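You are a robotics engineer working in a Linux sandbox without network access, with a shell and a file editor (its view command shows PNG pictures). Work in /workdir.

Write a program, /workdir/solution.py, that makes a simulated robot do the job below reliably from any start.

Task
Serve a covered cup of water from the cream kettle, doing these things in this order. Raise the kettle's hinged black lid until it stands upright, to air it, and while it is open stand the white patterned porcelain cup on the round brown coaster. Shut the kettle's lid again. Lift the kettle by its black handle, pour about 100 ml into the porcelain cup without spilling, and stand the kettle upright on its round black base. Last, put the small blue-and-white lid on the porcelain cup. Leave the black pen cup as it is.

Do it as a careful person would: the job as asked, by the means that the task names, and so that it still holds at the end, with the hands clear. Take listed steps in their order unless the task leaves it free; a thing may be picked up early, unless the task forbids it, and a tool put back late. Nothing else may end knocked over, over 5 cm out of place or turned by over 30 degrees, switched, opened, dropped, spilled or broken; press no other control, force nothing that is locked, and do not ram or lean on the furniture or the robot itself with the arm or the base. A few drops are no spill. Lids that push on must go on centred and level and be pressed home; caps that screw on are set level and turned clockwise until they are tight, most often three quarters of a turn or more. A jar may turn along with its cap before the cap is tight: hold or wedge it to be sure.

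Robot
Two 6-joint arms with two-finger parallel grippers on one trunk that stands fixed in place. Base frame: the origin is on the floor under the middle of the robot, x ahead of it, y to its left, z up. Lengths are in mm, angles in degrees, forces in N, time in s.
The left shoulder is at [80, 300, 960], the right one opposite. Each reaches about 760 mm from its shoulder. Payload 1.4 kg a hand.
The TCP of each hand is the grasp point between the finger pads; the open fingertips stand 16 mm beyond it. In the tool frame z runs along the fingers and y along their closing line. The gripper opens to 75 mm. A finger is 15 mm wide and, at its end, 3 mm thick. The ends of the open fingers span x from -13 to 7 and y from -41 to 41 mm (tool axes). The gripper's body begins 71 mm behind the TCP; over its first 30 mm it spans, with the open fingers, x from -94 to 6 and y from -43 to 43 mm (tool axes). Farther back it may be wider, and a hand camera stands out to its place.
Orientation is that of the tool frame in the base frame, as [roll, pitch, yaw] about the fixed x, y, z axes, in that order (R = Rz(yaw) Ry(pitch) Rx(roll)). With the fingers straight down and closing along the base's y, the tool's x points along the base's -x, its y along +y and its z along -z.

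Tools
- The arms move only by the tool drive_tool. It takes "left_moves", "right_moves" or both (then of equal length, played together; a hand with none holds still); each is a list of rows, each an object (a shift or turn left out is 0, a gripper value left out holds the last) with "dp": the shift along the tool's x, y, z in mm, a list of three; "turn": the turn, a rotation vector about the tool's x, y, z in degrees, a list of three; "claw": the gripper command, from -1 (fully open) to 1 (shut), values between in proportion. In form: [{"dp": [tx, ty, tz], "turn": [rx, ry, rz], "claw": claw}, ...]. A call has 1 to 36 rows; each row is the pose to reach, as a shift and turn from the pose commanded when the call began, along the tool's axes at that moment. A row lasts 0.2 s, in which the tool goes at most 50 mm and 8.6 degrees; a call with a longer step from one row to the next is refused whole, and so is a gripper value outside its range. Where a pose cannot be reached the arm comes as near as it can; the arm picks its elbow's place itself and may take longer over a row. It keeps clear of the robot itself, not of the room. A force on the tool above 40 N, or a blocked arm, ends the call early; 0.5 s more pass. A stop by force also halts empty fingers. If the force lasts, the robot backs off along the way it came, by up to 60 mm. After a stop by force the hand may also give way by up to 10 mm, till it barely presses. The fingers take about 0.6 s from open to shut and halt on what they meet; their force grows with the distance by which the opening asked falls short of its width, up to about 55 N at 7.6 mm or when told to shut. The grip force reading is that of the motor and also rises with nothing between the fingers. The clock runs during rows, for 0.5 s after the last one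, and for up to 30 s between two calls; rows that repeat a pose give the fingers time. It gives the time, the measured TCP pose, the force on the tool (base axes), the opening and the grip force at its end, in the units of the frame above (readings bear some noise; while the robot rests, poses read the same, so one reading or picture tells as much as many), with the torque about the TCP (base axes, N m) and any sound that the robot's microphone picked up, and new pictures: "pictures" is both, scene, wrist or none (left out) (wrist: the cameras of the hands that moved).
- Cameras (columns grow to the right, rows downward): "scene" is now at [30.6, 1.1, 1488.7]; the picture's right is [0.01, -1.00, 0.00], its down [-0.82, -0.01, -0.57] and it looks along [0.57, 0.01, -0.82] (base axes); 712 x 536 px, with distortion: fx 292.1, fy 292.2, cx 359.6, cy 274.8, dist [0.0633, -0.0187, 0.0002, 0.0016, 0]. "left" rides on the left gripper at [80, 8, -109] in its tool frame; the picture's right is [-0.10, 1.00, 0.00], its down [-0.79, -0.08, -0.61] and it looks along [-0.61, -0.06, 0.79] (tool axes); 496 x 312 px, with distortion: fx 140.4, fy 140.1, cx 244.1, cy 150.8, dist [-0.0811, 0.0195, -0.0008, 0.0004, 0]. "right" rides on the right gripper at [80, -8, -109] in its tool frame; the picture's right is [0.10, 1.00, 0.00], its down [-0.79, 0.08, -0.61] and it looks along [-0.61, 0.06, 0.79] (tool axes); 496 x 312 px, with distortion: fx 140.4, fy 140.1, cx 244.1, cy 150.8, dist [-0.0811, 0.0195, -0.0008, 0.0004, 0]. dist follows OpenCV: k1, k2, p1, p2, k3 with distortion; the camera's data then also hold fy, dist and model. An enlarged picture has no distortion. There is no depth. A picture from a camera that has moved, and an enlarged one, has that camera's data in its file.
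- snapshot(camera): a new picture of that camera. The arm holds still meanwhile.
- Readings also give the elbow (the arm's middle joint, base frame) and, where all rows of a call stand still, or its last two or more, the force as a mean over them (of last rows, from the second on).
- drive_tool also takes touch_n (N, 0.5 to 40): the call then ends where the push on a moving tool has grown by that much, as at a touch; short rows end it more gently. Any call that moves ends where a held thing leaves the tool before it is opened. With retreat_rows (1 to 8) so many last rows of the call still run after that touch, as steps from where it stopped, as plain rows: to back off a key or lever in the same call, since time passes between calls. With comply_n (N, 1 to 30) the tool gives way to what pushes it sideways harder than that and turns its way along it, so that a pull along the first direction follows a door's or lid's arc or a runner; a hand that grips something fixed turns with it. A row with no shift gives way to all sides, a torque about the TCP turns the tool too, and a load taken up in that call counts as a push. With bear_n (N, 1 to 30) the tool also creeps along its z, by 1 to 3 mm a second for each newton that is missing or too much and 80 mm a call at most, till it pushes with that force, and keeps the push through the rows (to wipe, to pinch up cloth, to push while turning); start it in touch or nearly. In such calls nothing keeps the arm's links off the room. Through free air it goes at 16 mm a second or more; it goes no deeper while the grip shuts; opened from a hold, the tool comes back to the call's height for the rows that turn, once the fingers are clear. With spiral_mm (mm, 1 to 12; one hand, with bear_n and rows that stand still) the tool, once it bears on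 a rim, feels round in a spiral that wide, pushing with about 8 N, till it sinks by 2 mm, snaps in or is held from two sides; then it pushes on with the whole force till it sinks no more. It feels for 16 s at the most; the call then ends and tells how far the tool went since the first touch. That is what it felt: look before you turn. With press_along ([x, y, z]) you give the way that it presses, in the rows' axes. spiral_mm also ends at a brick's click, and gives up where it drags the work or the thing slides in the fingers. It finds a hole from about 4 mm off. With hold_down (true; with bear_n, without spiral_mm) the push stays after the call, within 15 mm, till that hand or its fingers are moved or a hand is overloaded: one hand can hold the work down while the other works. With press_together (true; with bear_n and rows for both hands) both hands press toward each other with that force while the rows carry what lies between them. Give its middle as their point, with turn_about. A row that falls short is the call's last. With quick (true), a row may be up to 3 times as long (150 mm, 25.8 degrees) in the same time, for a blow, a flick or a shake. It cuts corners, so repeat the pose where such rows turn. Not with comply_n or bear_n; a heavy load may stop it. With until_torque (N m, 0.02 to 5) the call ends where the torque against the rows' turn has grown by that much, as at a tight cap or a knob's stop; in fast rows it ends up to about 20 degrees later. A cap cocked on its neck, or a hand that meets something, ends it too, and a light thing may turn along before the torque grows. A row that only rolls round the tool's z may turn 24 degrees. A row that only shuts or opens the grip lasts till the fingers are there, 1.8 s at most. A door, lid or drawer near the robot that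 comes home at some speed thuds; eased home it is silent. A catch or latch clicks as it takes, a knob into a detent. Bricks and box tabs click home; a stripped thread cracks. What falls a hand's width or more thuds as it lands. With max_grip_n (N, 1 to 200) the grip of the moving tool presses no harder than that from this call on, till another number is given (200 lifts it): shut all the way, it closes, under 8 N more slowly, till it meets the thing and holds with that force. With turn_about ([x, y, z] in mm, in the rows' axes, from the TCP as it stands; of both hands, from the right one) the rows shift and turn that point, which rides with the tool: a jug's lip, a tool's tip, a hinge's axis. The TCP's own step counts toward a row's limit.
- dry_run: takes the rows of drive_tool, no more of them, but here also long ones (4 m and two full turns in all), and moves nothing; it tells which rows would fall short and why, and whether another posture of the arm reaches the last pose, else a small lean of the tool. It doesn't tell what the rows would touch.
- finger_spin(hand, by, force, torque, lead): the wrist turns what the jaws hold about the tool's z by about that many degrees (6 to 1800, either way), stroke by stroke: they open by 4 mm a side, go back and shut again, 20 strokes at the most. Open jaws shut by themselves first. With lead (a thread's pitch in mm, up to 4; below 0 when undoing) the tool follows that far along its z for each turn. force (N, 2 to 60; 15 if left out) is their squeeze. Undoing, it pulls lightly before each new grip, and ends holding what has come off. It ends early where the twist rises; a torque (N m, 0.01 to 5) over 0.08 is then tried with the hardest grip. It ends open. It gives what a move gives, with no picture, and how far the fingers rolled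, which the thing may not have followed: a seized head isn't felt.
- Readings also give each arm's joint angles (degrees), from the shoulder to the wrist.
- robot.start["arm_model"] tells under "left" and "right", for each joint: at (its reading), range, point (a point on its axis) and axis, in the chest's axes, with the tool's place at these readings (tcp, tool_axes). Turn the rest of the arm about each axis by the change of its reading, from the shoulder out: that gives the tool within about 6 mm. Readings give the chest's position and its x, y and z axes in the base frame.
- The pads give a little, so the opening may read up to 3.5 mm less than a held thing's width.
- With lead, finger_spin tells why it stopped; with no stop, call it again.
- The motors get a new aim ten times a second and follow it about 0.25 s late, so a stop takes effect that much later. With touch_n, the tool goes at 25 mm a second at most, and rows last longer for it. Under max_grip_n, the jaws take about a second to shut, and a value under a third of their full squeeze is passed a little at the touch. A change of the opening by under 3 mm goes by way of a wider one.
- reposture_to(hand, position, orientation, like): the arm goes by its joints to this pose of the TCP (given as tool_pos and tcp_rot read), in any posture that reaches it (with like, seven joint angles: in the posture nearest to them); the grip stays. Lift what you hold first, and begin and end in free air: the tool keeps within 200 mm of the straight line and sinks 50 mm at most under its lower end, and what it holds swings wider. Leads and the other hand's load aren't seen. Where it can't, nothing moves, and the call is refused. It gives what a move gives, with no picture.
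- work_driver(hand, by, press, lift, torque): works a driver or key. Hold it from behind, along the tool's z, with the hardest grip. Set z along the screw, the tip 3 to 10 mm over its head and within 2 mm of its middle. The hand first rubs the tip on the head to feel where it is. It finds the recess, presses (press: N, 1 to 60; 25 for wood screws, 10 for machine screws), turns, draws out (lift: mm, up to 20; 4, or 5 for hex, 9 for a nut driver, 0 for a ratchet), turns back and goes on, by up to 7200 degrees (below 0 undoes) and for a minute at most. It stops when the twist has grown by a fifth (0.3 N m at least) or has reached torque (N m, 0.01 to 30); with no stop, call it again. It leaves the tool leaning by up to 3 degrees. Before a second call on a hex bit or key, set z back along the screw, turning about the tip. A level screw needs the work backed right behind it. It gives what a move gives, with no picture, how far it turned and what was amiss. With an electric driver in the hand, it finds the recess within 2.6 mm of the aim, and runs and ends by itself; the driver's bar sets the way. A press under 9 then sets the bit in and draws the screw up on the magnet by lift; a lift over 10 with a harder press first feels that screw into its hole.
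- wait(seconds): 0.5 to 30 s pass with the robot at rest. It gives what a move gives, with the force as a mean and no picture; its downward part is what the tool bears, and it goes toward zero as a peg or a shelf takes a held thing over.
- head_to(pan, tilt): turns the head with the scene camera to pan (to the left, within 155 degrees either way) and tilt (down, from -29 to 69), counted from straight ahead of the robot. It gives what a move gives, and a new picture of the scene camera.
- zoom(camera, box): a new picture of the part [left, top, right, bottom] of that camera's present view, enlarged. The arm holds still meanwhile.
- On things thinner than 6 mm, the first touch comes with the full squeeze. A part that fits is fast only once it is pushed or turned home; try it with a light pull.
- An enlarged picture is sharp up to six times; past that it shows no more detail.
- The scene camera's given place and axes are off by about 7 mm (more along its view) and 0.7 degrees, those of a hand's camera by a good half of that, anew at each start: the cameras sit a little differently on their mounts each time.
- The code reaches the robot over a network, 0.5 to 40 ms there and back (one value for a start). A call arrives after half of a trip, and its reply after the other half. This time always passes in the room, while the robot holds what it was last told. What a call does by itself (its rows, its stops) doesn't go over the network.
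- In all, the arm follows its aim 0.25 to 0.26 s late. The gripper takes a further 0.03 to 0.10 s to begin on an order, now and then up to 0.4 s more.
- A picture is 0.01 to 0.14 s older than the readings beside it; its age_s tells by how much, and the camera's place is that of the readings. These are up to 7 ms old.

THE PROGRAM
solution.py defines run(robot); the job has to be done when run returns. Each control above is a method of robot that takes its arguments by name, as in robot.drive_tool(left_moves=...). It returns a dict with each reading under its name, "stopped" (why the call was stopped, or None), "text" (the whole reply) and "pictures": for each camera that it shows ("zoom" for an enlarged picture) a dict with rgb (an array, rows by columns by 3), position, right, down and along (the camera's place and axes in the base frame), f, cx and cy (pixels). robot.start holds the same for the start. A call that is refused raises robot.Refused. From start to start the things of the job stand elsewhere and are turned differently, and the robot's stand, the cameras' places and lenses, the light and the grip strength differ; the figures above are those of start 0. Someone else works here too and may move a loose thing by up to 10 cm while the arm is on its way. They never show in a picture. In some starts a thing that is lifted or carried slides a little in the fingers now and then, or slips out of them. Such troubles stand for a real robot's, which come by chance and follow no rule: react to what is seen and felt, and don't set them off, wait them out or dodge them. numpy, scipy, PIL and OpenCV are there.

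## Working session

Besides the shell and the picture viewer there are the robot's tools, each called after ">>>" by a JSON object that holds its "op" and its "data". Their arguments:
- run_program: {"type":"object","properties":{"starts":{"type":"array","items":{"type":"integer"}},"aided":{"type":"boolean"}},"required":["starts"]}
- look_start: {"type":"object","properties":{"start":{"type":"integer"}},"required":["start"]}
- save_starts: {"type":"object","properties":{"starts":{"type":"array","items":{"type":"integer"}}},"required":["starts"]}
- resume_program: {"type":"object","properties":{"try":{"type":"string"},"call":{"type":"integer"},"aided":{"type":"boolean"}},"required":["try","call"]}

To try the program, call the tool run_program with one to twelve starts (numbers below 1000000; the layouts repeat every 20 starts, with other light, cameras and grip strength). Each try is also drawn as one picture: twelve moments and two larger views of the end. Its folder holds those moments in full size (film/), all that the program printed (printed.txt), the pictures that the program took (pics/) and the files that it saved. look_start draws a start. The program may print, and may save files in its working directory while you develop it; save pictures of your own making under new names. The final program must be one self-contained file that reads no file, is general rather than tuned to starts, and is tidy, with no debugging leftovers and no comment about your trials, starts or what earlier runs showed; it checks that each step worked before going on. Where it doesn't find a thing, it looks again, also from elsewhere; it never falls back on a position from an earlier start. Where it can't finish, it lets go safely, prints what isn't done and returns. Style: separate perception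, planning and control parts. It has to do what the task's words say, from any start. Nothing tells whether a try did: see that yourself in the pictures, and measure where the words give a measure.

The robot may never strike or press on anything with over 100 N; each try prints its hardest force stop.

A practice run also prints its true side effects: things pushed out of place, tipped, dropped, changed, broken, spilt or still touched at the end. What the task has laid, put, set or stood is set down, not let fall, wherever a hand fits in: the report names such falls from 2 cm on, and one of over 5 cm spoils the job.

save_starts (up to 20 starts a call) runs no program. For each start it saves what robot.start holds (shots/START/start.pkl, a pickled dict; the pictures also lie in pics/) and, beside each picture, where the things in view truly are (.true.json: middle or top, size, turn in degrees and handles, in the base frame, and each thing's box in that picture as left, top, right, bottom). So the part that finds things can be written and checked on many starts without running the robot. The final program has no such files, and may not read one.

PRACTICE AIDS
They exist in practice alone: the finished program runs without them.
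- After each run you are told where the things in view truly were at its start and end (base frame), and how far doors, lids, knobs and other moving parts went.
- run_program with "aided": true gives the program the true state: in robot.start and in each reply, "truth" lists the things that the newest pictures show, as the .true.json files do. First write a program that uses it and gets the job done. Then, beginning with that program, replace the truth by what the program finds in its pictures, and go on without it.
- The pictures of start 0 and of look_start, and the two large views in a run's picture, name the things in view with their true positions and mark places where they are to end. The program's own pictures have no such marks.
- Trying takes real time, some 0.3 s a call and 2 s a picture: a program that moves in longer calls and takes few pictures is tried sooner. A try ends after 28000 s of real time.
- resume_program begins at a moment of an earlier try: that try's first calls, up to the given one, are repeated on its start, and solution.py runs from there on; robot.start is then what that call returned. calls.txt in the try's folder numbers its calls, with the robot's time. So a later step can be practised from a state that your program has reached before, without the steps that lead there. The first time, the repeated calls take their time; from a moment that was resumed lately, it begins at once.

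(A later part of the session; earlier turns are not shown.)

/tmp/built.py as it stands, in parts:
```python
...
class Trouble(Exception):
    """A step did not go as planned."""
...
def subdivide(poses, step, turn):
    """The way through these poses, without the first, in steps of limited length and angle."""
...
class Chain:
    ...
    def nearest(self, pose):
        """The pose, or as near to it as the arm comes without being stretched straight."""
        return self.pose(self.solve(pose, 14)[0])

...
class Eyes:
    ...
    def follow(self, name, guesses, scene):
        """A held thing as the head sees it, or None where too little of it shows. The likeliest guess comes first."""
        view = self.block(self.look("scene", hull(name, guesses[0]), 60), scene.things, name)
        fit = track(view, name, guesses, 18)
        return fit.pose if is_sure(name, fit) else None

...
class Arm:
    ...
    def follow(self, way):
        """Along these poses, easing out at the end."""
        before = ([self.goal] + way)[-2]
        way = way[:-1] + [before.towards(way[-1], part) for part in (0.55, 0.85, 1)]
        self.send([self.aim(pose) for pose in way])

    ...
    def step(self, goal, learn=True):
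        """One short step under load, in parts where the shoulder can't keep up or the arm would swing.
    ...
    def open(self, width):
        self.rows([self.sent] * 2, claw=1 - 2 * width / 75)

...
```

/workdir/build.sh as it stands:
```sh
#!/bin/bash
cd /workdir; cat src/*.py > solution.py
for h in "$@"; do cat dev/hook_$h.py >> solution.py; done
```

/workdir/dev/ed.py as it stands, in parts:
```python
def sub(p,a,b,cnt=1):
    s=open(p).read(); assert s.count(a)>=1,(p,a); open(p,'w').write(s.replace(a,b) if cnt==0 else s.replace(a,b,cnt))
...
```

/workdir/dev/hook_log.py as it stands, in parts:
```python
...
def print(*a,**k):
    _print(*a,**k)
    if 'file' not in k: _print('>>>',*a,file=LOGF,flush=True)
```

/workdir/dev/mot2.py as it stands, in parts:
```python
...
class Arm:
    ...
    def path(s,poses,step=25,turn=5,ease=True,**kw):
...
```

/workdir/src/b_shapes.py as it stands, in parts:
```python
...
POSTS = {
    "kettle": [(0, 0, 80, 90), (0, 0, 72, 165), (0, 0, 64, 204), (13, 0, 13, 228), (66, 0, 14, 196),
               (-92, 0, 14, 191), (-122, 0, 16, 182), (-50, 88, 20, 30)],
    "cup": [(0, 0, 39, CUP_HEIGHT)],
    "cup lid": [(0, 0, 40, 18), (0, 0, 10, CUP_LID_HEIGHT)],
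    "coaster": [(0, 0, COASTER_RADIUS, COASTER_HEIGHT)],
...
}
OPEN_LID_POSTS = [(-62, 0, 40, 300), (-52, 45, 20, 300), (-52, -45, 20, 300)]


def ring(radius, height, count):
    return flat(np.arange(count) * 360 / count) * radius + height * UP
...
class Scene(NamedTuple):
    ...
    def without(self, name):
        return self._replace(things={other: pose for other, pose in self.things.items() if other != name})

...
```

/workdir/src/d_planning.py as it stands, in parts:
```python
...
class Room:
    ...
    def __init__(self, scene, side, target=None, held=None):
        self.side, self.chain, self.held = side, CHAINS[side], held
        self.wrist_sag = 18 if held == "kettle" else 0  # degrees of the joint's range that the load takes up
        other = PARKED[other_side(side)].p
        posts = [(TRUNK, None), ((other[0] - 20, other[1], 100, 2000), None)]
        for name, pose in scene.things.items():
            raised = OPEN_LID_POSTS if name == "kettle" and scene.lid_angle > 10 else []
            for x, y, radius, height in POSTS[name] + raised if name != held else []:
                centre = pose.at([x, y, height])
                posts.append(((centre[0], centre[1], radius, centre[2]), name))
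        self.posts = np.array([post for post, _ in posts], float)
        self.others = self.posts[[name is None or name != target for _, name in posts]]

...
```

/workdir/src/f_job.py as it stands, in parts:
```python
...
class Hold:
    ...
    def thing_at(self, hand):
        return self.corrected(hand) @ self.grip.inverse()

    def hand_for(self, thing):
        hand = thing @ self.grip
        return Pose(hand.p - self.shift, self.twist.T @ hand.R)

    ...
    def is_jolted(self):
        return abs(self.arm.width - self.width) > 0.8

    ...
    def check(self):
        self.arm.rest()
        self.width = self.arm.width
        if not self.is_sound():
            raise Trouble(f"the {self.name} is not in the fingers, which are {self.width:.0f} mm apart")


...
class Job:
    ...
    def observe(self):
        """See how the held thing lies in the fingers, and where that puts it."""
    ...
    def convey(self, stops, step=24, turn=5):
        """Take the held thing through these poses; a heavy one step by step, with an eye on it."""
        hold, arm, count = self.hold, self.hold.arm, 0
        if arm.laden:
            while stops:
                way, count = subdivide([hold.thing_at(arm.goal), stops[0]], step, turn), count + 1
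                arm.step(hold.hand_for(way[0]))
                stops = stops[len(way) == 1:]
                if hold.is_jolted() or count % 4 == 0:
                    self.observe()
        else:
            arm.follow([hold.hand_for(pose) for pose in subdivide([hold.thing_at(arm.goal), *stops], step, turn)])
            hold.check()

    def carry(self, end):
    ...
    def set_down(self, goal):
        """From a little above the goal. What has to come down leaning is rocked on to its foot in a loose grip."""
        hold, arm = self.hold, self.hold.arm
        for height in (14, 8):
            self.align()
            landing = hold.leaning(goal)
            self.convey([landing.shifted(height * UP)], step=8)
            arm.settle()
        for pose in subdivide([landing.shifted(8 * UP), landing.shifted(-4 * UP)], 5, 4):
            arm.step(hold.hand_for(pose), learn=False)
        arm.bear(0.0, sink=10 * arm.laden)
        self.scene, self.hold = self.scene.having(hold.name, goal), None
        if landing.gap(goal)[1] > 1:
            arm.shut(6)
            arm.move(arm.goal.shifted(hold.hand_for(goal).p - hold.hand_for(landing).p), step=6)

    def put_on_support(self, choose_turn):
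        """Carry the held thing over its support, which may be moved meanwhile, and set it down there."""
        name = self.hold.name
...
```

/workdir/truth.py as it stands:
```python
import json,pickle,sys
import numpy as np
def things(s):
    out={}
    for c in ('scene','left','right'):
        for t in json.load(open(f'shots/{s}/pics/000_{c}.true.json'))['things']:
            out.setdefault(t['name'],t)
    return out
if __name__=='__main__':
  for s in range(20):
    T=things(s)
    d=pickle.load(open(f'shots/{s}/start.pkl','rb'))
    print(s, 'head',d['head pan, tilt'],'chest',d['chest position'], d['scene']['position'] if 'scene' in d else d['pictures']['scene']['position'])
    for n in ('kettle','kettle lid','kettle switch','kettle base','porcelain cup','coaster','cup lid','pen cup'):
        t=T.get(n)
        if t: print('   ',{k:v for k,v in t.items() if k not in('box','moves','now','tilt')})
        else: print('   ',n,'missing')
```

```bash
cd /workdir; cat dev/ed.py; cat dev/near.py; cat dev/plantest.py; cat /tmp/p0.txt | head -50
```

```text
def sub(p,a,b,cnt=1):
    s=open(p).read(); assert s.count(a)>=1,(p,a); open(p,'w').write(s.replace(a,b) if cnt==0 else s.replace(a,b,cnt))
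def between(p,a,b,new):
    s=open(p).read(); i=s.index(a); j=s.index(b,i) if b else len(s); open(p,'w').write(s[:i]+new+s[j:])
# least gap of the arms to the windmill rotor (pen cup + (107,-106), z 1011) over a run
exec(open('/workdir/dev/data.py').read())
import re
for run in sorted(glob.glob('/workdir/runs/%s'%sys.argv[1])):
    fs=sorted(glob.glob(run+'/d*.pkl'))
    if not fs: continue
    T=rec(fs[-1],False)['truth']; c=T['pen cup'].p+[107,-106,0]; c[2]=1011; out=[]
    for l in open(run+'/log.txt'):
        m=re.match(r'\s+#(\d+) ([\d.]+) repo (.) .* q (\[[^]]*\])',l)
        if m:
            side='left' if m[3]=='l' else 'right'; h=CHAINS[side].pose(np.array(eval(m[4]))); b=arm_balls(side,h)
            g=norm(b[:,:3]-c,axis=1)-b[:,3]; out.append((g.min(),m[1],m[2],h.p,b[g.argmin()]))
    print(run[-11:],*min(out,key=lambda o:o[0]))
import sys,time,pickle
sys.path.insert(0,'/workdir')
exec(open('/workdir/solution.py').read())
import os; os.chdir('/workdir')
from truth import things
for s in map(int,sys.argv[1:]):
    T=true_things(things(s).values()); T.setdefault('base',Pose(np.array([724,-219,780.]))); th={n:T[n] for n in ('kettle','cup','cup lid','coaster','base','pen cup') if n in T}; th['kettle']=th['kettle'].upright()
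    sc=Scene(th,0,np.array([35,0,1495.])); t=time.time(); out=[]
    def d(g,thing):
        h=g.at(thing); return '%s h%.0f p%.0f'%(g.side[0],bearing_of(h.R[:,2]),np.degrees(np.arcsin(-h.R[2,2])))+' R%.0f'%CHAINS[g.side].room(h)
    try:
        g=best(knob_grasps(sc),"knob"); out.append('knob '+d(g,sc.things['kettle']))
        sc=sc._replace(lid_angle=82); g=best(cup_grasps(sc),"cup"); goal=Pose(sc.seat("cup"),g.turn); out.append('cup '+d(g,sc.things['cup'])+'>'+d(g,goal))
        w=carry_way(Room(sc,g.side,'coaster','cup'),'cup',sc.things['cup'].shifted(20*UP),goal.shifted(22*UP),g.at); out.append('z%.0f'%(w[2].p[2]-780))
        sc=sc.having('cup',goal); best(knob_grasps(sc),"knob"); sc=sc._replace(lid_angle=0)
        g=best(handle_grasps(sc,True),"handle"); out.append('handle '+d(g,sc.things['kettle']))
        up=lift_goal(Room(sc,g.side,held='kettle'),'kettle',sc.things['kettle'],g.at); out.append('over %.0f>%.0f'%(overreach(g.side,sc.things['kettle']),overreach(g.side,up)))
        mm,_,PO=best_pour(sc,g.side,g.at); b,h=PO.bearing,PO.lookout; pouring=lambda a,b,t:PO.at(t); out.append("pm%.0f sw%d"%(mm,PO.swing)); P=pouring(goal,b,84); v=view_into_cup(sc.eye,goal,pourer_balls(g.side,g.at(P),P)); out.append('b%d v%.1f'%(b,v))
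        w=carry_way(Room(sc,g.side,None,'kettle'),'kettle',up,pouring(goal,b,0),g.at); out.append('z%.0f o%.0f m%.0f'%(w[2].p[2]-780,max(overreach(g.side,x) for x in w),Room(sc,g.side,None,'kettle').least(subdivide(w[1:-1],20,10),g.at)))
        if os.environ.get('V'): print('  ',[round(Room(sc,g.side,None,'kettle').margin(g.at(x),x)) for x in [w[0]]+subdivide(w[1:-1],30,10)+[w[-1]]])
        if h: out.append('watch %s'%(h.p-goal.p))
        if max(stand_options(sc,g.side,g.at),key=merit)[0]<=3: g=best(handle_grasps(sc,False),'handle2'); out.append('HANDOVER '+d(g,sc.things['kettle'])); pouring=lambda a,b,t:up
        st=best(stand_options(sc,g.side,g.at),'stand'); out.append('stand b%.0f over %.0f'%(bearing_of(st.R[:,0]),overreach(g.side,st)))
        w=carry_way(Room(sc,g.side,'base','kettle'),'kettle',pouring(goal,b,0),st.shifted(22*UP),g.at); out.append('z%.0f'%(w[2].p[2]-780))
        if os.environ.get('V'): print('  >',[round(Room(sc,g.side,None,'kettle').margin(g.at(x),x)) for x in [w[0]]+subdivide(w[1:-1],30,10)+[w[-1]]])
        sc=sc.having('kettle',st); g=best(cup_lid_grasps(sc),"lid"); goal=Pose(sc.seat("cup lid"),g.turn); out.append('lid '+d(g,sc.things['cup lid'])+'>'+d(g,goal))
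        w=carry_way(Room(sc,g.side,'cup','cup lid'),'cup lid',sc.things['cup lid'].shifted(20*UP),goal.shifted(22*UP),g.at); out.append('z%.0f'%(w[2].p[2]-780))
    except Trouble as e: out.append('TROUBLE %s'%e)
    print(s,' | '.join(out),'%.0fs'%(time.time()-t),flush=True)
0 knob r h20 p2 R13 | cup r h2 p30 R40>r h25 p30 R115 | z30 | handle r h2 p-0 R56 | over 78>23 | pm32 sw0 | b130 v1.0 | z125 o23 m33 | stand b70 over 94 | z52 | lid r h1 p55 R132>r h25 p55 R93 | z115 3s
1 knob l h0 p6 R108 | cup r h2 p25 R60>r h17 p25 R107 | z30 | handle r h2 p-0 R56 | over 35>0 | pm26 sw0 | b130 v1.0 | z52 o42 m18 | stand b90 over 46 | z52 | lid r h1 p55 R102>r h17 p55 R90 | z115 4s
2 knob r h20 p2 R13 | cup r h2 p35 R63>r h18 p35 R114 | z30 | handle r h12 p-0 R56 | over 78>0 | pm17 sw15 | b70 v1.0 | z125 o0 m32 | stand b70 over 94 | z125 | lid r h2 p55 R131>r h18 p55 R110 | z115 4s
3 knob l h0 p15 R130 | cup l h-25 p42 R51>l h-18 p42 R101 | z30 | handle l h2 p-0 R52 | over 0>0 | pm17 sw30 | b30 v0.0 | z52 o0 m17 | watch [ 52.9 -81.6 321.6] | stand b40 over 94 | z75 | lid l h-35 p55 R83>l h-18 p55 R132 | z115 8s
4 knob l h0 p15 R117 | cup r h12 p50 R55>r h29 p50 R79 | z30 | handle l h2 p-0 R56 | over 0>0 | pm26 sw15 | b10 v0.0 | z75 o0 m18 | watch [ 11.8 -92.4 321.6] | stand b40 over 86 | z125 | lid r h19 p45 R107>r h29 p45 R95 | z115 6s
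5 knob l h5 p15 R97 | cup r h6 p35 R59>r h24 p35 R137 | z30 | handle r h2 p-0 R56 | over 62>0 | pm34 sw0 | b130 v1.0 | z125 o0 m32 | stand b90 over 61 | z52 | lid r h11 p55 R131>r h24 p55 R73 | z115 4s
6 knob l h0 p15 R84 | cup r h33 p35 R70>r h35 p35 R101 | z30 | handle l h2 p-0 R56 | over 0>0 | pm29 sw30 | b10 v0.0 | z125 o0 m31 | watch [ 44.7 -89.7 321.6] | stand b40 over 99 | z125 | lid r h24 p45 R132>r h35 p45 R59 | z115 6s
7 knob l h0 p15 R84 | cup r h33 p25 R33>r h44 p25 R75 | z30 | handle l h12 p-0 R56 | over 0>0 | pm19 sw45 | b10 v0.0 | z52 o0 m20 | watch [ 22.3 -90.7 321.6] | stand b40 over 99 | z75 | lid l h-37 p45 R63>l h-17 p45 R137 | z115 7s
8 knob l h0 p15 R131 | cup l h-28 p42 R64>l h-16 p42 R109 | z30 | handle l h12 p-0 R38 | over 0>0 | pm17 sw45 | b20 v0.0 | z125 o0 m20 | watch [ 54.7 -81.3 321.6] | stand b50 over 102 | z52 | lid l h-34 p68 R68>l h-16 p68 R85 | z115 9s
9 knob r h20 p2 R13 | cup r h3 p25 R54>r h22 p25 R107 | z30 | handle r h12 p-0 R56 | over 78>0 | pm25 sw0 | b90 v1.0 | z125 o0 m32 | stand b70 over 94 | z52 | lid r h5 p55 R130>r h22 p55 R91 | z115 3s
10 knob l h5 p15 R97 | cup r h6 p30 R58>r h21 p30 R120 | z30 | handle r h2 p-0 R56 | over 62>0 | pm19 sw0 | b130 v1.0 | z125 o0 m28 | stand b90 over 61 | z52 | lid r h6 p55 R139>r h21 p55 R85 | z115 4s
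11 knob r h20 p2 R13 | cup r h3 p42 R57>r h26 p42 R138 | z30 | handle r h12 p-0 R56 | over 78>47 | pm22 sw0 | b110 v1.0 | z125 o47 m32 | stand b70 over 94 | z75 | lid r h12 p55 R135>r h26 p55 R77 | z115 3s
12 knob l h1 p15 R56 | cup r h3 p60 R134>r h11 p60 R73 | z30 | handle l h-1 p-0 R40 | over 0>0 | pm29 sw0 | b-150 v1.0 | z52 o0 m35 | HANDOVER r h-1 p-0 R53 | stand b-80 over 0 | z46 | lid r h-14 p68 R71>r h11 p68 R100 | z115 3s
13 knob r h20 p2 R13 | cup r h3 p25 R57>r h22 p25 R105 | z30 | handle r h12 p-0 R56 | over 78>0 | pm25 sw0 | b90 v1.0 | z125 o0 m32 | stand b70 over 94 | z52 | lid r h4 p55 R138>r h22 p55 R94 | z115 3s
14 knob r h20 p2 R13 | cup r h18 p25 R31>r h21 p25 R98 | z30 | handle r h2 p-0 R56 | over 78>0 | pm21 sw0 | b120 v1.0 | z125 o0 m32 | stand b70 over 94 | z75 | lid r h3 p55 R121>r h21 p55 R106 | z115 3s
15 knob r h0 p15 R91 | cup r h-7 p50 R86>r h8 p50 R91 | z30 | handle r h2 p-0 R41 | over 0>0 | pm15 sw0 | b140 v1.0 | z52 o0 m15 | stand b60 over 103 | z52 | lid r h-13 p68 R120>r h8 p68 R98 | z115 2s
16 knob r h20 p2 R13 | cup r h19 p50 R57>r h20 p50 R113 | z30 | handle r h2 p-0 R56 | over 78>0 | pm19 sw0 | b130 v1.0 | z125 o0 m23 | stand b70 over 94 | z52 | lid r h22 p55 R145>r h20 p55 R84 | z115 3s
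17 knob l h0 p15 R127 | cup r h15 p42 R71>r h33 p42 R87 | z30 | handle l h2 p-0 R56 | over 0>0 | pm25 sw15 | b20 v0.0 | z125 o0 m31 | watch [  2.1 -94.9 321.6] | stand b50 over 67 | z125 | lid r h21 p45 R105>r h33 p45 R71 | z115 7s
18 knob r h20 p2 R13 | cup r h1 p25 R45>r h22 p25 R103 | z30 | handle r h2 p-0 R56 | over 78>23 | pm24 sw15 | b100 v1.0 | z125 o23 m32 | stand b70 over 94 | z75 | lid r h2 p55 R115>r h22 p55 R98 | z115 3s
19 knob l h5 p15 R97 | cup r h5 p30 R61>r h24 p30 R127 | z30 | handle r h2 p-0 R56 | over 62>0 | pm34 sw0 | b130 v1.0 | z125 o0 m32 | stand b90 over 61 | z52 | lid r h8 p55 R109>r h24 p55 R73 | z115 4s
```

View /workdir/start0/pics/000_scene.png

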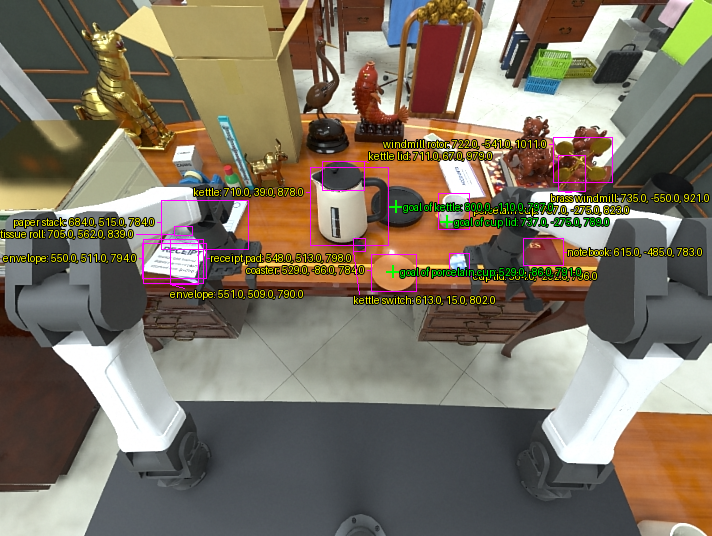

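```bash
cd /workdir; cat src/a_geometry.py | sed -n 1,193p; cat src/c3_eyes.py
```

```text
"""Serve a covered cup of water from the kettle.

The parts, in order: geometry, the known shapes, perception, planning, control, and the job itself.
Lengths are in mm, angles in degrees and forces in N, in the robot's base frame unless noted.
"""
import time
from collections import Counter
from contextlib import suppress
from itertools import product
from typing import Callable, NamedTuple

import cv2
import numpy as np
from scipy.spatial.distance import cdist
from scipy.spatial.transform import Rotation


class Trouble(Exception):
    """A step did not go as planned."""


# ======================================================================================
# Geometry
# ======================================================================================

X, Y, UP = np.eye(3)
SIDES = ("left", "right")
norm = np.linalg.norm


def other_side(side):
    return SIDES[1 - SIDES.index(side)]


def unit(v):
    return v / norm(v, axis=-1, keepdims=True)


def matrix(turn):
    return cv2.Rodrigues(np.radians(np.asarray(turn, float)))[0]


def turn_of(R):
    return Rotation.from_matrix(R).as_rotvec(degrees=True)


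def rot(axis, angle):
    return matrix(axis * angle)


def sin(angle):
    return np.sin(np.radians(angle))


def cos(angle):
    return np.cos(np.radians(angle))


def flat(bearing):
    """Level unit vectors at these bearings."""
    return np.stack([cos(bearing), sin(bearing), np.zeros(np.shape(bearing))], -1)


def bearing_of(v):
    return np.degrees(np.arctan2(v[1], v[0]))


def angle_between(a, b):
    return np.degrees(np.arccos(np.clip(a @ b, -1, 1)))


def apart(a, b):
    """Level distance between two points."""
    return norm((a - b)[..., :2], axis=-1)


class Pose(NamedTuple):
    p: np.ndarray
    R: np.ndarray = np.eye(3)

    def __matmul__(self, other):
        return Pose(self.at(other.p), self.R @ other.R)

    def at(self, points):
        return np.asarray(points, float) @ self.R.T + self.p

    def inverse(self):
        return Pose(-self.R.T @ self.p, self.R.T)

    def shifted(self, shift):
        return Pose(self.p + shift, self.R)

    def backed(self, distance):
        return self.shifted(-distance * self.R[:, 2])

    def turned(self, R, centre):
        return Pose(centre + R @ (self.p - centre), R @ self.R)

    def gap(self, other):
        """Distance and angle to another pose."""
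        return norm(other.p - self.p), norm(turn_of(other.R @ self.R.T))

    def towards(self, other, part):
        turn = turn_of(other.R @ self.R.T)
        return Pose(self.p + part * (other.p - self.p), matrix(part * turn) @ self.R)

    def squared(self):
        """With the rounding errors taken out of its axes."""
        return Pose(self.p, matrix(turn_of(self.R)))

    def upright(self):
        return Pose(self.p, rot(UP, bearing_of(self.R[:, 1]) - 90))


def subdivide(poses, step, turn):
    """The way through these poses, without the first, in steps of limited length and angle."""
    way = []
    for a, b in zip(poses, poses[1:]):
        distance, angle = a.gap(b)
        count = int(max(distance / step, angle / turn)) + 1
        way += [a.towards(b, (i + 1) / count) for i in range(count)]
    return way


def tool_axes(heading, pitch, roll=0.0):
    """Fingers along a heading and pitched down; with no roll they close level, camera below."""
    return rot(UP, heading) @ rot(Y, pitch + 90) @ rot(UP, roll)


class Chain:
    """Kinematics of one arm: azimuth, shoulder, elbow, wrist pitch, wrist yaw, roll."""

    UPPER, FORE, LINK, HAND, OFFSET, NECK, BEND = 264.0, 252.2, 74.0, 166.3, 44.0, 20.0, 13.8
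    LOW = np.array([-148, -88, 2, -88, -88, -118.0])
    HIGH = np.array([148, 118, 175, 88, 88, 118.0])
    STIFFNESS = np.radians([80, 80, 80, 10, 10, 10])  # N m per degree

    def __init__(self, side):
        self.sign = 1 if side == "left" else -1
        self.root = np.array([60.0, 300.0 * self.sign, 960.0])

    def solve(self, pose, least_fold=0):
        """Joint angles for a tool pose, and the room (mm) that is left to the arm's limits."""
        x, z = pose.R[:, 0], pose.R[:, 2]
        wrist = pose.p - self.OFFSET * x - self.HAND * z - self.root
        azimuth = bearing_of(wrist)
        out = flat(azimuth)
        link = np.degrees(np.arctan2(z @ out, z[2])) % 360
        a, b = wrist @ out - self.NECK - self.LINK * sin(link), wrist[2] - self.LINK * cos(link)
        span = np.hypot(a, b)
        fold = (span ** 2 - self.UPPER ** 2 - self.FORE ** 2) / (2 * self.UPPER * self.FORE)
        fold = np.degrees(np.arccos(np.clip(fold, -1, cos(least_fold))))
        lean = np.arctan2(self.FORE * sin(fold), self.UPPER + self.FORE * cos(fold))
        shoulder, elbow = np.degrees(np.arctan2(a, b) - lean), fold + self.BEND
        plain = cos(link) * out - sin(link) * UP
        roll = np.degrees(np.arctan2(-pose.R[:, 1] @ plain, x @ plain))
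        yaw = 90 - angle_between(z, flat(azimuth + 90))
        q = np.array([azimuth, shoulder, elbow, link - shoulder - elbow, yaw, roll])
        return q, min(self.UPPER + self.FORE - span, 2 * (q - self.LOW).min(), 2 * (self.HIGH - q).min())

    def joints(self, pose):
        return self.solve(pose)[0]

    def room(self, pose):
        return self.solve(pose)[1]

    def nearest(self, pose):
        """The pose, or as near to it as the arm comes without being stretched straight."""
        return self.pose(self.solve(pose, 14)[0])

    def skeleton(self, q):
        """Shoulder, elbow, wrist pitch joint and wrist yaw joint."""
        out = flat(q[0])
        slopes = np.array([90, q[1], q[1] + q[2] - self.BEND, q[1:4].sum()])[:, None]
        lengths = np.array([self.NECK, self.UPPER, self.FORE, self.LINK])[:, None]
        return self.root + np.cumsum(lengths * (sin(slopes) * out + cos(slopes) * UP), axis=0)

    def pose(self, q):
        R = rot(UP, q[0]) @ rot(Y, q[1:4].sum()) @ rot(X, -q[4]) @ rot(UP, q[5])
        return Pose(self.skeleton(q)[-1] + R @ [self.OFFSET, 0, self.HAND], R)

    def sag(self, q, weight, centre):
        """How far the joints lag their command under a weight whose centre is given in the tool frame."""
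        shoulder, elbow, pitch, yaw = self.skeleton(q)
        pose, across = self.pose(q), flat(q[0] + 90)
        axes = np.array([UP, across, across, across, -rot(across, q[1:4].sum()) @ flat(q[0]), pose.R[:, 2]])
        levers = pose.at(centre) - np.array([self.root, shoulder, elbow, pitch, yaw, yaw])
        return weight * np.cross(axes, levers)[:, 2] / 1000 / self.STIFFNESS


CHAINS = {side: Chain(side) for side in SIDES}


# ======================================================================================
# Perception, third part: what the job asks of the cameras
# ======================================================================================

SURE = {"kettle": 0.5, "cup": 0.6, "cup lid": 0.65, "coaster": 0.65, "base": 0.45, "pen cup": 0.5}  # least scores
DESK_CORNERS = np.array(list(product((420, 950), (-520, 520), [DESK])))


def hull(name, pose, lid_angle=0.0):
    """Points that enclose a thing."""
    posts = POSTS[name] + (OPEN_LID_POSTS if name == "kettle" and lid_angle > 10 else [])
    return pose.at(np.vstack([ring(radius, z, 8) + (x, y, 0) for x, y, radius, top in posts for z in (0, top)]))


def spread_of(name, shift, turn):
    return (shift, shift, shift, turn, turn, turn if name == "kettle" else FIXED)


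def desk_spread(name, camera):
    rise, lean = (10, 0.7) if camera == "scene" else (25, 3)
    return (25, 25, rise, lean, lean, 10 if name == "kettle" else FIXED)


def is_sure(name, fit, strictness=1.0):
    """Whether a fit is good enough; the less of the thing shows, the better that has to fit."""
    return fit.share > 0.15 and fit.score > strictness * (SURE[name] + 0.8 * max(0, 0.45 - fit.share))


class Eyes:
    """The head's camera gives the scene. A hand's camera gives things as that hand's readings would have them."""

    def __init__(self, link):
        self.link = link
        self.pictures = dict(link.reading["pictures"])
        self.starts = {side: link.hand(side) for side in SIDES}
        self.shifts = {camera: np.zeros(3) for camera in self.pictures}  # the errors found in their places
        self.finger_scores = dict.fromkeys(SIDES, 0.4)  # that a new calibration has to beat

    def turn_head(self, pan, tilt):
        self.pictures["scene"] = self.link.call("head_to", pan=pan, tilt=tilt)["pictures"]["scene"]

    def look(self, camera, points, border):
        """An enlarged view of these points, with a border in mm."""
        plain, shift = View(self.pictures[camera]), self.shifts[camera]
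        seen = np.vstack([points + sign * border * axis for axis in np.eye(3) for sign in (1, -1)])
        if camera != "scene":
            hand = self.link.hand(camera)
            seen, shift = (self.starts[camera] @ hand.inverse()).at(seen), hand.R @ shift
        pixels = plain.project(seen)
        low = np.clip(pixels.min(0), 0, plain.size - 30)
        box = [int(value) for value in (*low, *np.clip(pixels.max(0), low + 30, plain.size))]
        view = View(self.link.call("zoom", camera=camera, box=box)["pictures"]["zoom"], shift)
        view.blockers = np.vstack([self.robot_balls(side, camera) for side in SIDES])
        return view

    def robot_balls(self, side, camera):
        hand = self.link.hand(side)
        fingers = placed(hand, finger_balls(self.link.width(side)))
        return np.vstack([fingers, placed(hand, PALM[2:4]) if side == camera else arm_balls(side, hand)])

    @staticmethod
    def block(view, things, but):
        view.blockers = np.vstack([view.blockers] + [placed(pose, BALLS[name]) for name, pose in things.items()
                                                     if name in BALLS and name != but])
        return view

    def calibrate(self, side):
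        """Find how a hand's camera sits on its mount from the fingers in its picture; tell whether they fit well."""
        hand, width = self.link.hand(side), self.link.width(side)
        view = self.look(side, hand.at(finger_balls(width)[:8, :3]), 18)
        view.blockers = view.blockers[:0]
        fit = fit_fingers(view, hand, width)
        if fit.score > self.finger_scores[side]:
            self.finger_scores[side] = fit.score
            self.shifts[side] = self.shifts[side] - hand.inverse().at(fit.pose.p)
        return fit.score > 0.8

    # ---- the scene

    def confirm(self, name, guess, scene, camera):
        """The scene with this thing as the camera sees it near the guess, or None if it isn't there."""
        view = self.block(self.look(camera, hull(name, guess, LID_OPEN), 30), scene.things, name)
        spread = desk_spread(name, camera)
        fit = lock_on(view, shape_of(name, scene.lid_angle), guess, 21, spread)
        if name == "kettle":
            scene = scene._replace(lid_angle=best_lid_angle(view, fit.pose))
            fit = refine(view, shape_of(name, scene.lid_angle), fit.pose, guess, spread, (4, 2.5, 2))
        return scene.having(name, fit.pose.upright()) if is_sure(name, fit) else None

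    def search(self, name, scene, camera="scene"):
        """The scene with this thing wherever the camera sees it on the desk, or None."""
        view = self.block(self.look(camera, DESK_CORNERS, 60), scene.things, name)
        guesses = [best_bearing(view, place) if name == "kettle" else Pose(place) for place in scan_desk(view, name, 5)]
        fits = [refine(view, shape_of(name, scene.lid_angle), guess, guess, desk_spread(name, camera), (8, 5, 4, 3))
                for guess in guesses]
        for fit in sorted(fits, key=lambda fit: -fit.score)[:3]:
            found = fit.score > 0.4 and self.confirm(name, fit.pose.upright(), scene, camera)
            if found:
                return found
        return None

    def screened(self, name, scene):
        """Whether the arms or the other things hide this thing's place from the head."""
        view = View(self.pictures["scene"], self.shifts["scene"])
        view.blockers = np.vstack([self.robot_balls(side, "scene") for side in SIDES])
        outline = shape_of(name)(scene.things[name].inverse().at(view.eye)).placed(scene.things[name])
        return self.block(view, scene.things, name).shows(outline.points).mean() < 0.4

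    def find(self, name, scene):
        """The scene brought up to date for this thing, which is left out if it is gone from sight."""
        if name not in scene.things:
            return self.search(name, scene) or scene
        return (self.confirm(name, scene.things[name], scene, "scene") or self.search(name, scene)
                or (scene if self.screened(name, scene) else scene.without(name)))

    def survey(self, scene):
        for name in SURE:
            scene = self.find(name, scene)
        return scene

    def first_survey(self):
        """What the head finds, with its height corrected so that the things stand on the desk."""
        self.turn_head(0, 48)
        scene = self.survey(Scene({}, 0.0, np.array(self.pictures["scene"]["position"], float)))
        error = np.median([pose.p[2] - DESK for pose in scene.things.values()] or [0]) * UP
        self.shifts["scene"] = self.shifts["scene"] - error
        return scene.shifted(-error)

    # ---- what the hands' cameras see

    def search_aside(self, side, name, scene):
        """Like search, with a hand's camera. The kettle, where it is known, ties that view to the head's."""
        found = self.search(name, scene, side)
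        if found is None:
            return scene
        pose = found.things[name]
        if "kettle" in scene.things:
            with suppress(Trouble):
                kettle = scene.things["kettle"]
                pose = kettle @ self.close_up(side, "kettle", kettle, 60, scene.lid_angle).inverse() @ pose
        return found.having(name, Pose(np.append(pose.p[:2], DESK), pose.upright().R))

    def close_up(self, side, name, guess, leeway, lid_angle=0.0, others=None):
        """A standing thing, as a hand's camera sees it near the guess."""
        view = self.block(self.look(side, hull(name, guess, lid_angle), leeway), others or {}, name)
        fit = lock_on(view, shape_of(name, lid_angle), guess, leeway, spread_of(name, leeway, leeway / 5))
        if not is_sure(name, fit, 0.85):
            raise Trouble(f"the {side} hand's camera does not find the {name}")
        return fit.pose

    def grip(self, side, name, grip):
        """The hand's pose in the frame of the small thing that it holds, or None if that isn't seen well."""
        hand = self.link.hand(side)
        guesses = [hand @ other.inverse() for other in slipped_grips(name, grip)]
        fit = track(self.look(side, hull(name, guesses[0]), 30), name, guesses, 6)
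        return fit.pose.inverse() @ hand if is_sure(name, fit, 0.8) else None

    def follow(self, name, guesses, scene):
        """A held thing as the head sees it, or None where too little of it shows. The likeliest guess comes first."""
        view = self.block(self.look("scene", hull(name, guesses[0]), 60), scene.things, name)
        fit = track(view, name, guesses, 18)
        return fit.pose if is_sure(name, fit) else None

    def water(self, camera, cup, others):
        """How much water (ml) the cup holds. Its pose is given as this camera has it."""
        view = self.block(self.look(camera, hull("cup", cup), 9), others, "cup")
        fit = lock_on(view, shape_of("cup"), cup, 9, spread_of("cup", 9, 1))
        if not is_sure("cup", fit, 0.85):
            raise Trouble("the cup is not seen where the water is to go")
        view.blockers = view.blockers[:0]
        return volume_at(water_level(view, fit.pose))


def track(view, name, guesses, leeway):
    """Fit a thing at the first guess; unless that fits well, try the others that match best."""
    shape, spread = shape_of(name), spread_of(name, leeway, 6)
    fits = [lock_on(view, shape, guesses[0], leeway, spread)]
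    if not is_sure(name, fits[0], 1.1):
        shifts = np.array(list(product((-6, 0, 6), repeat=2))) @ view.axes[:2]
        scores = [match(view, in_sight(view, shape, pose), shifts, 4).max() for pose in guesses]
        fits += [lock_on(view, shape, guesses[k], leeway, spread) for k in np.argsort(scores)[-5:]]
    return max(fits, key=lambda fit: fit.score)


def slipped_grips(name, grip):
    """The grip, then where else the hand may be on a thing that has slid in its fingers."""
    if name != "kettle":
        return [grip] + [grip.turned(rot(grip.R[:, 1], turn), grip.p).backed(back)
                         for turn, back in product(range(-40, 41, 10), (0, 6))]
    shifts = [np.array([x, grip.p[1], z]) - grip.p for x, z in [(-78, 178)] + HANDLE[1:6]]
    return [grip] + [grip.turned(rot(Y, nod) @ rot(UP, swing), grip.p).shifted(shift)
                     for shift, nod, swing in product(shifts, range(-70, 51, 10), (-12, 0, 12))]
```

```bash
cd /workdir; cp -r src /tmp/src_before_ornaments; python - <<'E'
import sys; sys.path.insert(0,'/workdir')
from truth import things
import numpy as np
for s in range(20):
    T=things(s)
    def g(k):
        for n,v in T.items():
            if k in n: return np.array(v.get('middle') or v.get('top') or v.get('centre'))
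    try:
        p=g('pen cup'); r=g('rotor'); print(s,p, None if r is None or p is None else r-p)
    except Exception as e: print(s,e,list(T)[:20])
E
```

```text
0 [ 615. -435.  836.] [ 107. -106.  175.]
1 [ 565. -435.  836.] [ 107. -106.  175.]
2 [ 615. -435.  836.] [ 107. -106.  175.]
3 [ 565. -185.  836.] [ 107. -106.  175.]
4 [ 565. -335.  836.] [ 107. -106.  175.]
5 [ 565. -385.  836.] [ 107. -106.  175.]
6 [ 615. -235.  836.] [ 107. -106.  175.]
7 [ 615. -235.  836.] [ 107. -106.  175.]
8 [ 515. -135.  836.] [ 107. -106.  175.]
9 [ 615. -435.  836.] [ 107. -106.  175.]
10 [ 565. -385.  836.] [ 107. -106.  175.]
11 [ 615. -435.  836.] [ 107. -106.  175.]
12 [ 415. -535.  836.] None
13 [ 615. -435.  836.] [ 107. -106.  175.]
14 [ 615. -435.  836.] [ 107. -106.  175.]
15 [ 515. -535.  836.] None
16 [ 615. -435.  836.] [ 107. -106.  175.]
17 [ 565. -285.  836.] [ 107. -106.  175.]
18 [ 615. -435.  836.] [ 107. -106.  175.]
19 [ 565. -385.  836.] [ 107. -106.  175.]
```

```bash
cd /workdir; python - <<'E'
exec(open('dev/ed.py').read())
sub('src/b_shapes.py','''OPEN_LID_POSTS = [(-62, 0, 40, 300), (-52, 45, 20, 300), (-52, -45, 20, 300)]
''','''OPEN_LID_POSTS = [(-62, 0, 40, 300), (-52, 45, 20, 300), (-52, -45, 20, 300)]
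# The windmill and the figurines that stand behind the pen cup, measured from it.
ORNAMENT_POSTS = [(107, -106, 25, 300), (132, -70, 28, 285), (82, -142, 28, 285), (260, -160, 130, 215)]
''')
sub('src/d_planning.py','''        for name, pose in scene.things.items():
            raised = OPEN_LID_POSTS if name == "kettle" and scene.lid_angle > 10 else []
            for x, y, radius, height in POSTS[name] + raised if name != held else []:
''','''        extras = {"kettle": OPEN_LID_POSTS if scene.lid_angle > 10 else [], "pen cup": ORNAMENT_POSTS}
        for name, pose in scene.without(held).things.items():
            for x, y, radius, height in POSTS[name] + extras.get(name, []):
''')
sub('src/f_job.py','''        hold, arm, count = self.hold, self.hold.arm, 0
        if arm.laden:
            while stops:
                way, count = subdivide([hold.thing_at(arm.goal), stops[0]], step, turn), count + 1
                arm.step(hold.hand_for(way[0]))
                stops = stops[len(way) == 1:]
                if hold.is_jolted() or count % 4 == 0:
                    self.observe()
        else:
            arm.follow([hold.hand_for(pose) for pose in subdivide([hold.thing_at(arm.goal), *stops], step, turn)])
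            hold.check()
''','''        hold, arm = self.hold, self.hold.arm
        way = subdivide([hold.thing_at(arm.goal), *stops], step, turn)
        if not arm.laden:
            arm.follow([hold.hand_for(pose) for pose in way])
            return hold.check()
        for count in range(1, 2 * len(way) + 12):
            stop = hold.thing_at(arm.chain.nearest(hold.hand_for(stops[0])))
            way = subdivide([hold.thing_at(arm.goal), stop], step, turn)
            arm.step(hold.hand_for(way[0] if len(way) > 1 else stops[0]))
            stops = stops[len(way) == 1:]
            if hold.is_jolted() or count % 4 == 0:
                self.observe()
            if not stops:
                return None
        raise Trouble(f"the {hold.name} does not get to where it is carried")
''')
E
grep -n "convey(" src/f_job.py; ./build.sh log; cd /tmp; (python /workdir/dev/plantest.py 0 1 2 3 4 5 6 7 8 9 > /tmp/p1a.txt &  python /workdir/dev/plantest.py 10 11 12 13 14 15 16 17 18 19 > /tmp/p1b.txt; wait); cat p1a.txt p1b.txt > p1.txt; diff <(sed 's/ [0-9]*s$//' p0.txt) <(sed 's/ [0-9]*s$//' p1.txt)
```

```text
200:        self.convey([lift_goal(room, hold.name, self.origin, hold.hand_for)], step=12)
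228:    def convey(self, stops, step=24, turn=5):
249:        self.convey(carry_way(room, hold.name, hold.pose, end, hold.hand_for)[1:])
257:            self.convey([landing.shifted(height * UP)], step=8)
290:                    self.convey([self.hold.leaning(here)])
348:            self.convey([pour.at(tilt) for tilt in (15, 30, 45, 60, 68)])
350:            self.convey([pour.at(72)])
355:            self.convey([pour.at(back) for back in (60, 45, 30) if back <= tilt])
356:        self.convey([pour.at(15), pour.at(0)])
369:                self.convey([pour.at(tilt - 8), pour.at(68)])
374:            self.convey([pour.at(tilt)])
2c2
< 1 knob l h0 p6 R108 | cup r h2 p25 R60>r h17 p25 R107 | z30 | handle r h2 p-0 R56 | over 35>0 | pm26 sw0 | b130 v1.0 | z52 o42 m18 | stand b90 over 46 | z52 | lid r h1 p55 R102>r h17 p55 R90 | z115
---
> 1 knob l h0 p6 R108 | cup r h2 p25 R60>r h17 p25 R107 | z30 | handle r h2 p-0 R56 | over 35>0 | pm7 sw-15 | b140 v1.0 | z52 o38 m13 | stand b90 over 46 | z52 | lid r h1 p55 R102>r h17 p55 R90 | z115
6c6
< 5 knob l h5 p15 R97 | cup r h6 p35 R59>r h24 p35 R137 | z30 | handle r h2 p-0 R56 | over 62>0 | pm34 sw0 | b130 v1.0 | z125 o0 m32 | stand b90 over 61 | z52 | lid r h11 p55 R131>r h24 p55 R73 | z115
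---
> 5 knob l h5 p15 R97 | cup r h6 p35 R59>r h24 p35 R137 | z30 | handle r h2 p-0 R56 | over 62>0 | pm26 sw-30 | b150 v1.0 | z125 o0 m32 | stand b90 over 61 | z52 | lid r h11 p55 R131>r h24 p55 R73 | z115
11c11
< 10 knob l h5 p15 R97 | cup r h6 p30 R58>r h21 p30 R120 | z30 | handle r h2 p-0 R56 | over 62>0 | pm19 sw0 | b130 v1.0 | z125 o0 m28 | stand b90 over 61 | z52 | lid r h6 p55 R139>r h21 p55 R85 | z115
---
> 10 knob l h5 p15 R97 | cup r h6 p30 R58>r h21 p30 R120 | z30 | handle l h2 p-0 R56 | over 0>0 | pm29 sw0 | b10 v0.0 | z52 o0 m14 | watch [ 29.8 -89.9 321.6] | stand b30 over 108 | z75 | lid r h6 p55 R139>r h21 p55 R85 | z115
16c16
< 15 knob r h0 p15 R91 | cup r h-7 p50 R86>r h8 p50 R91 | z30 | handle r h2 p-0 R41 | over 0>0 | pm15 sw0 | b140 v1.0 | z52 o0 m15 | stand b60 over 103 | z52 | lid r h-13 p68 R120>r h8 p68 R98 | z115
---
> 15 knob r h0 p15 R91 | cup r h-7 p50 R86>r h8 p50 R91 | z30 | handle r h2 p-0 R41 | over 0>0 | pm14 sw30 | b60 v0.7 | z125 o0 m32 | stand b60 over 103 | z125 | lid r h-13 p68 R120>r h8 p68 R98 | z115
20c20
< 19 knob l h5 p15 R97 | cup r h5 p30 R61>r h24 p30 R127 | z30 | handle r h2 p-0 R56 | over 62>0 | pm34 sw0 | b130 v1.0 | z125 o0 m32 | stand b90 over 61 | z52 | lid r h8 p55 R109>r h24 p55 R73 | z115
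---
> 19 knob l h5 p15 R97 | cup r h5 p30 R61>r h24 p30 R127 | z30 | handle r h2 p-0 R56 | over 62>0 | pm26 sw-30 | b150 v1.0 | z125 o0 m32 | stand b90 over 61 | z52 | lid r h8 p55 R109>r h24 p55 R73 | z115
```

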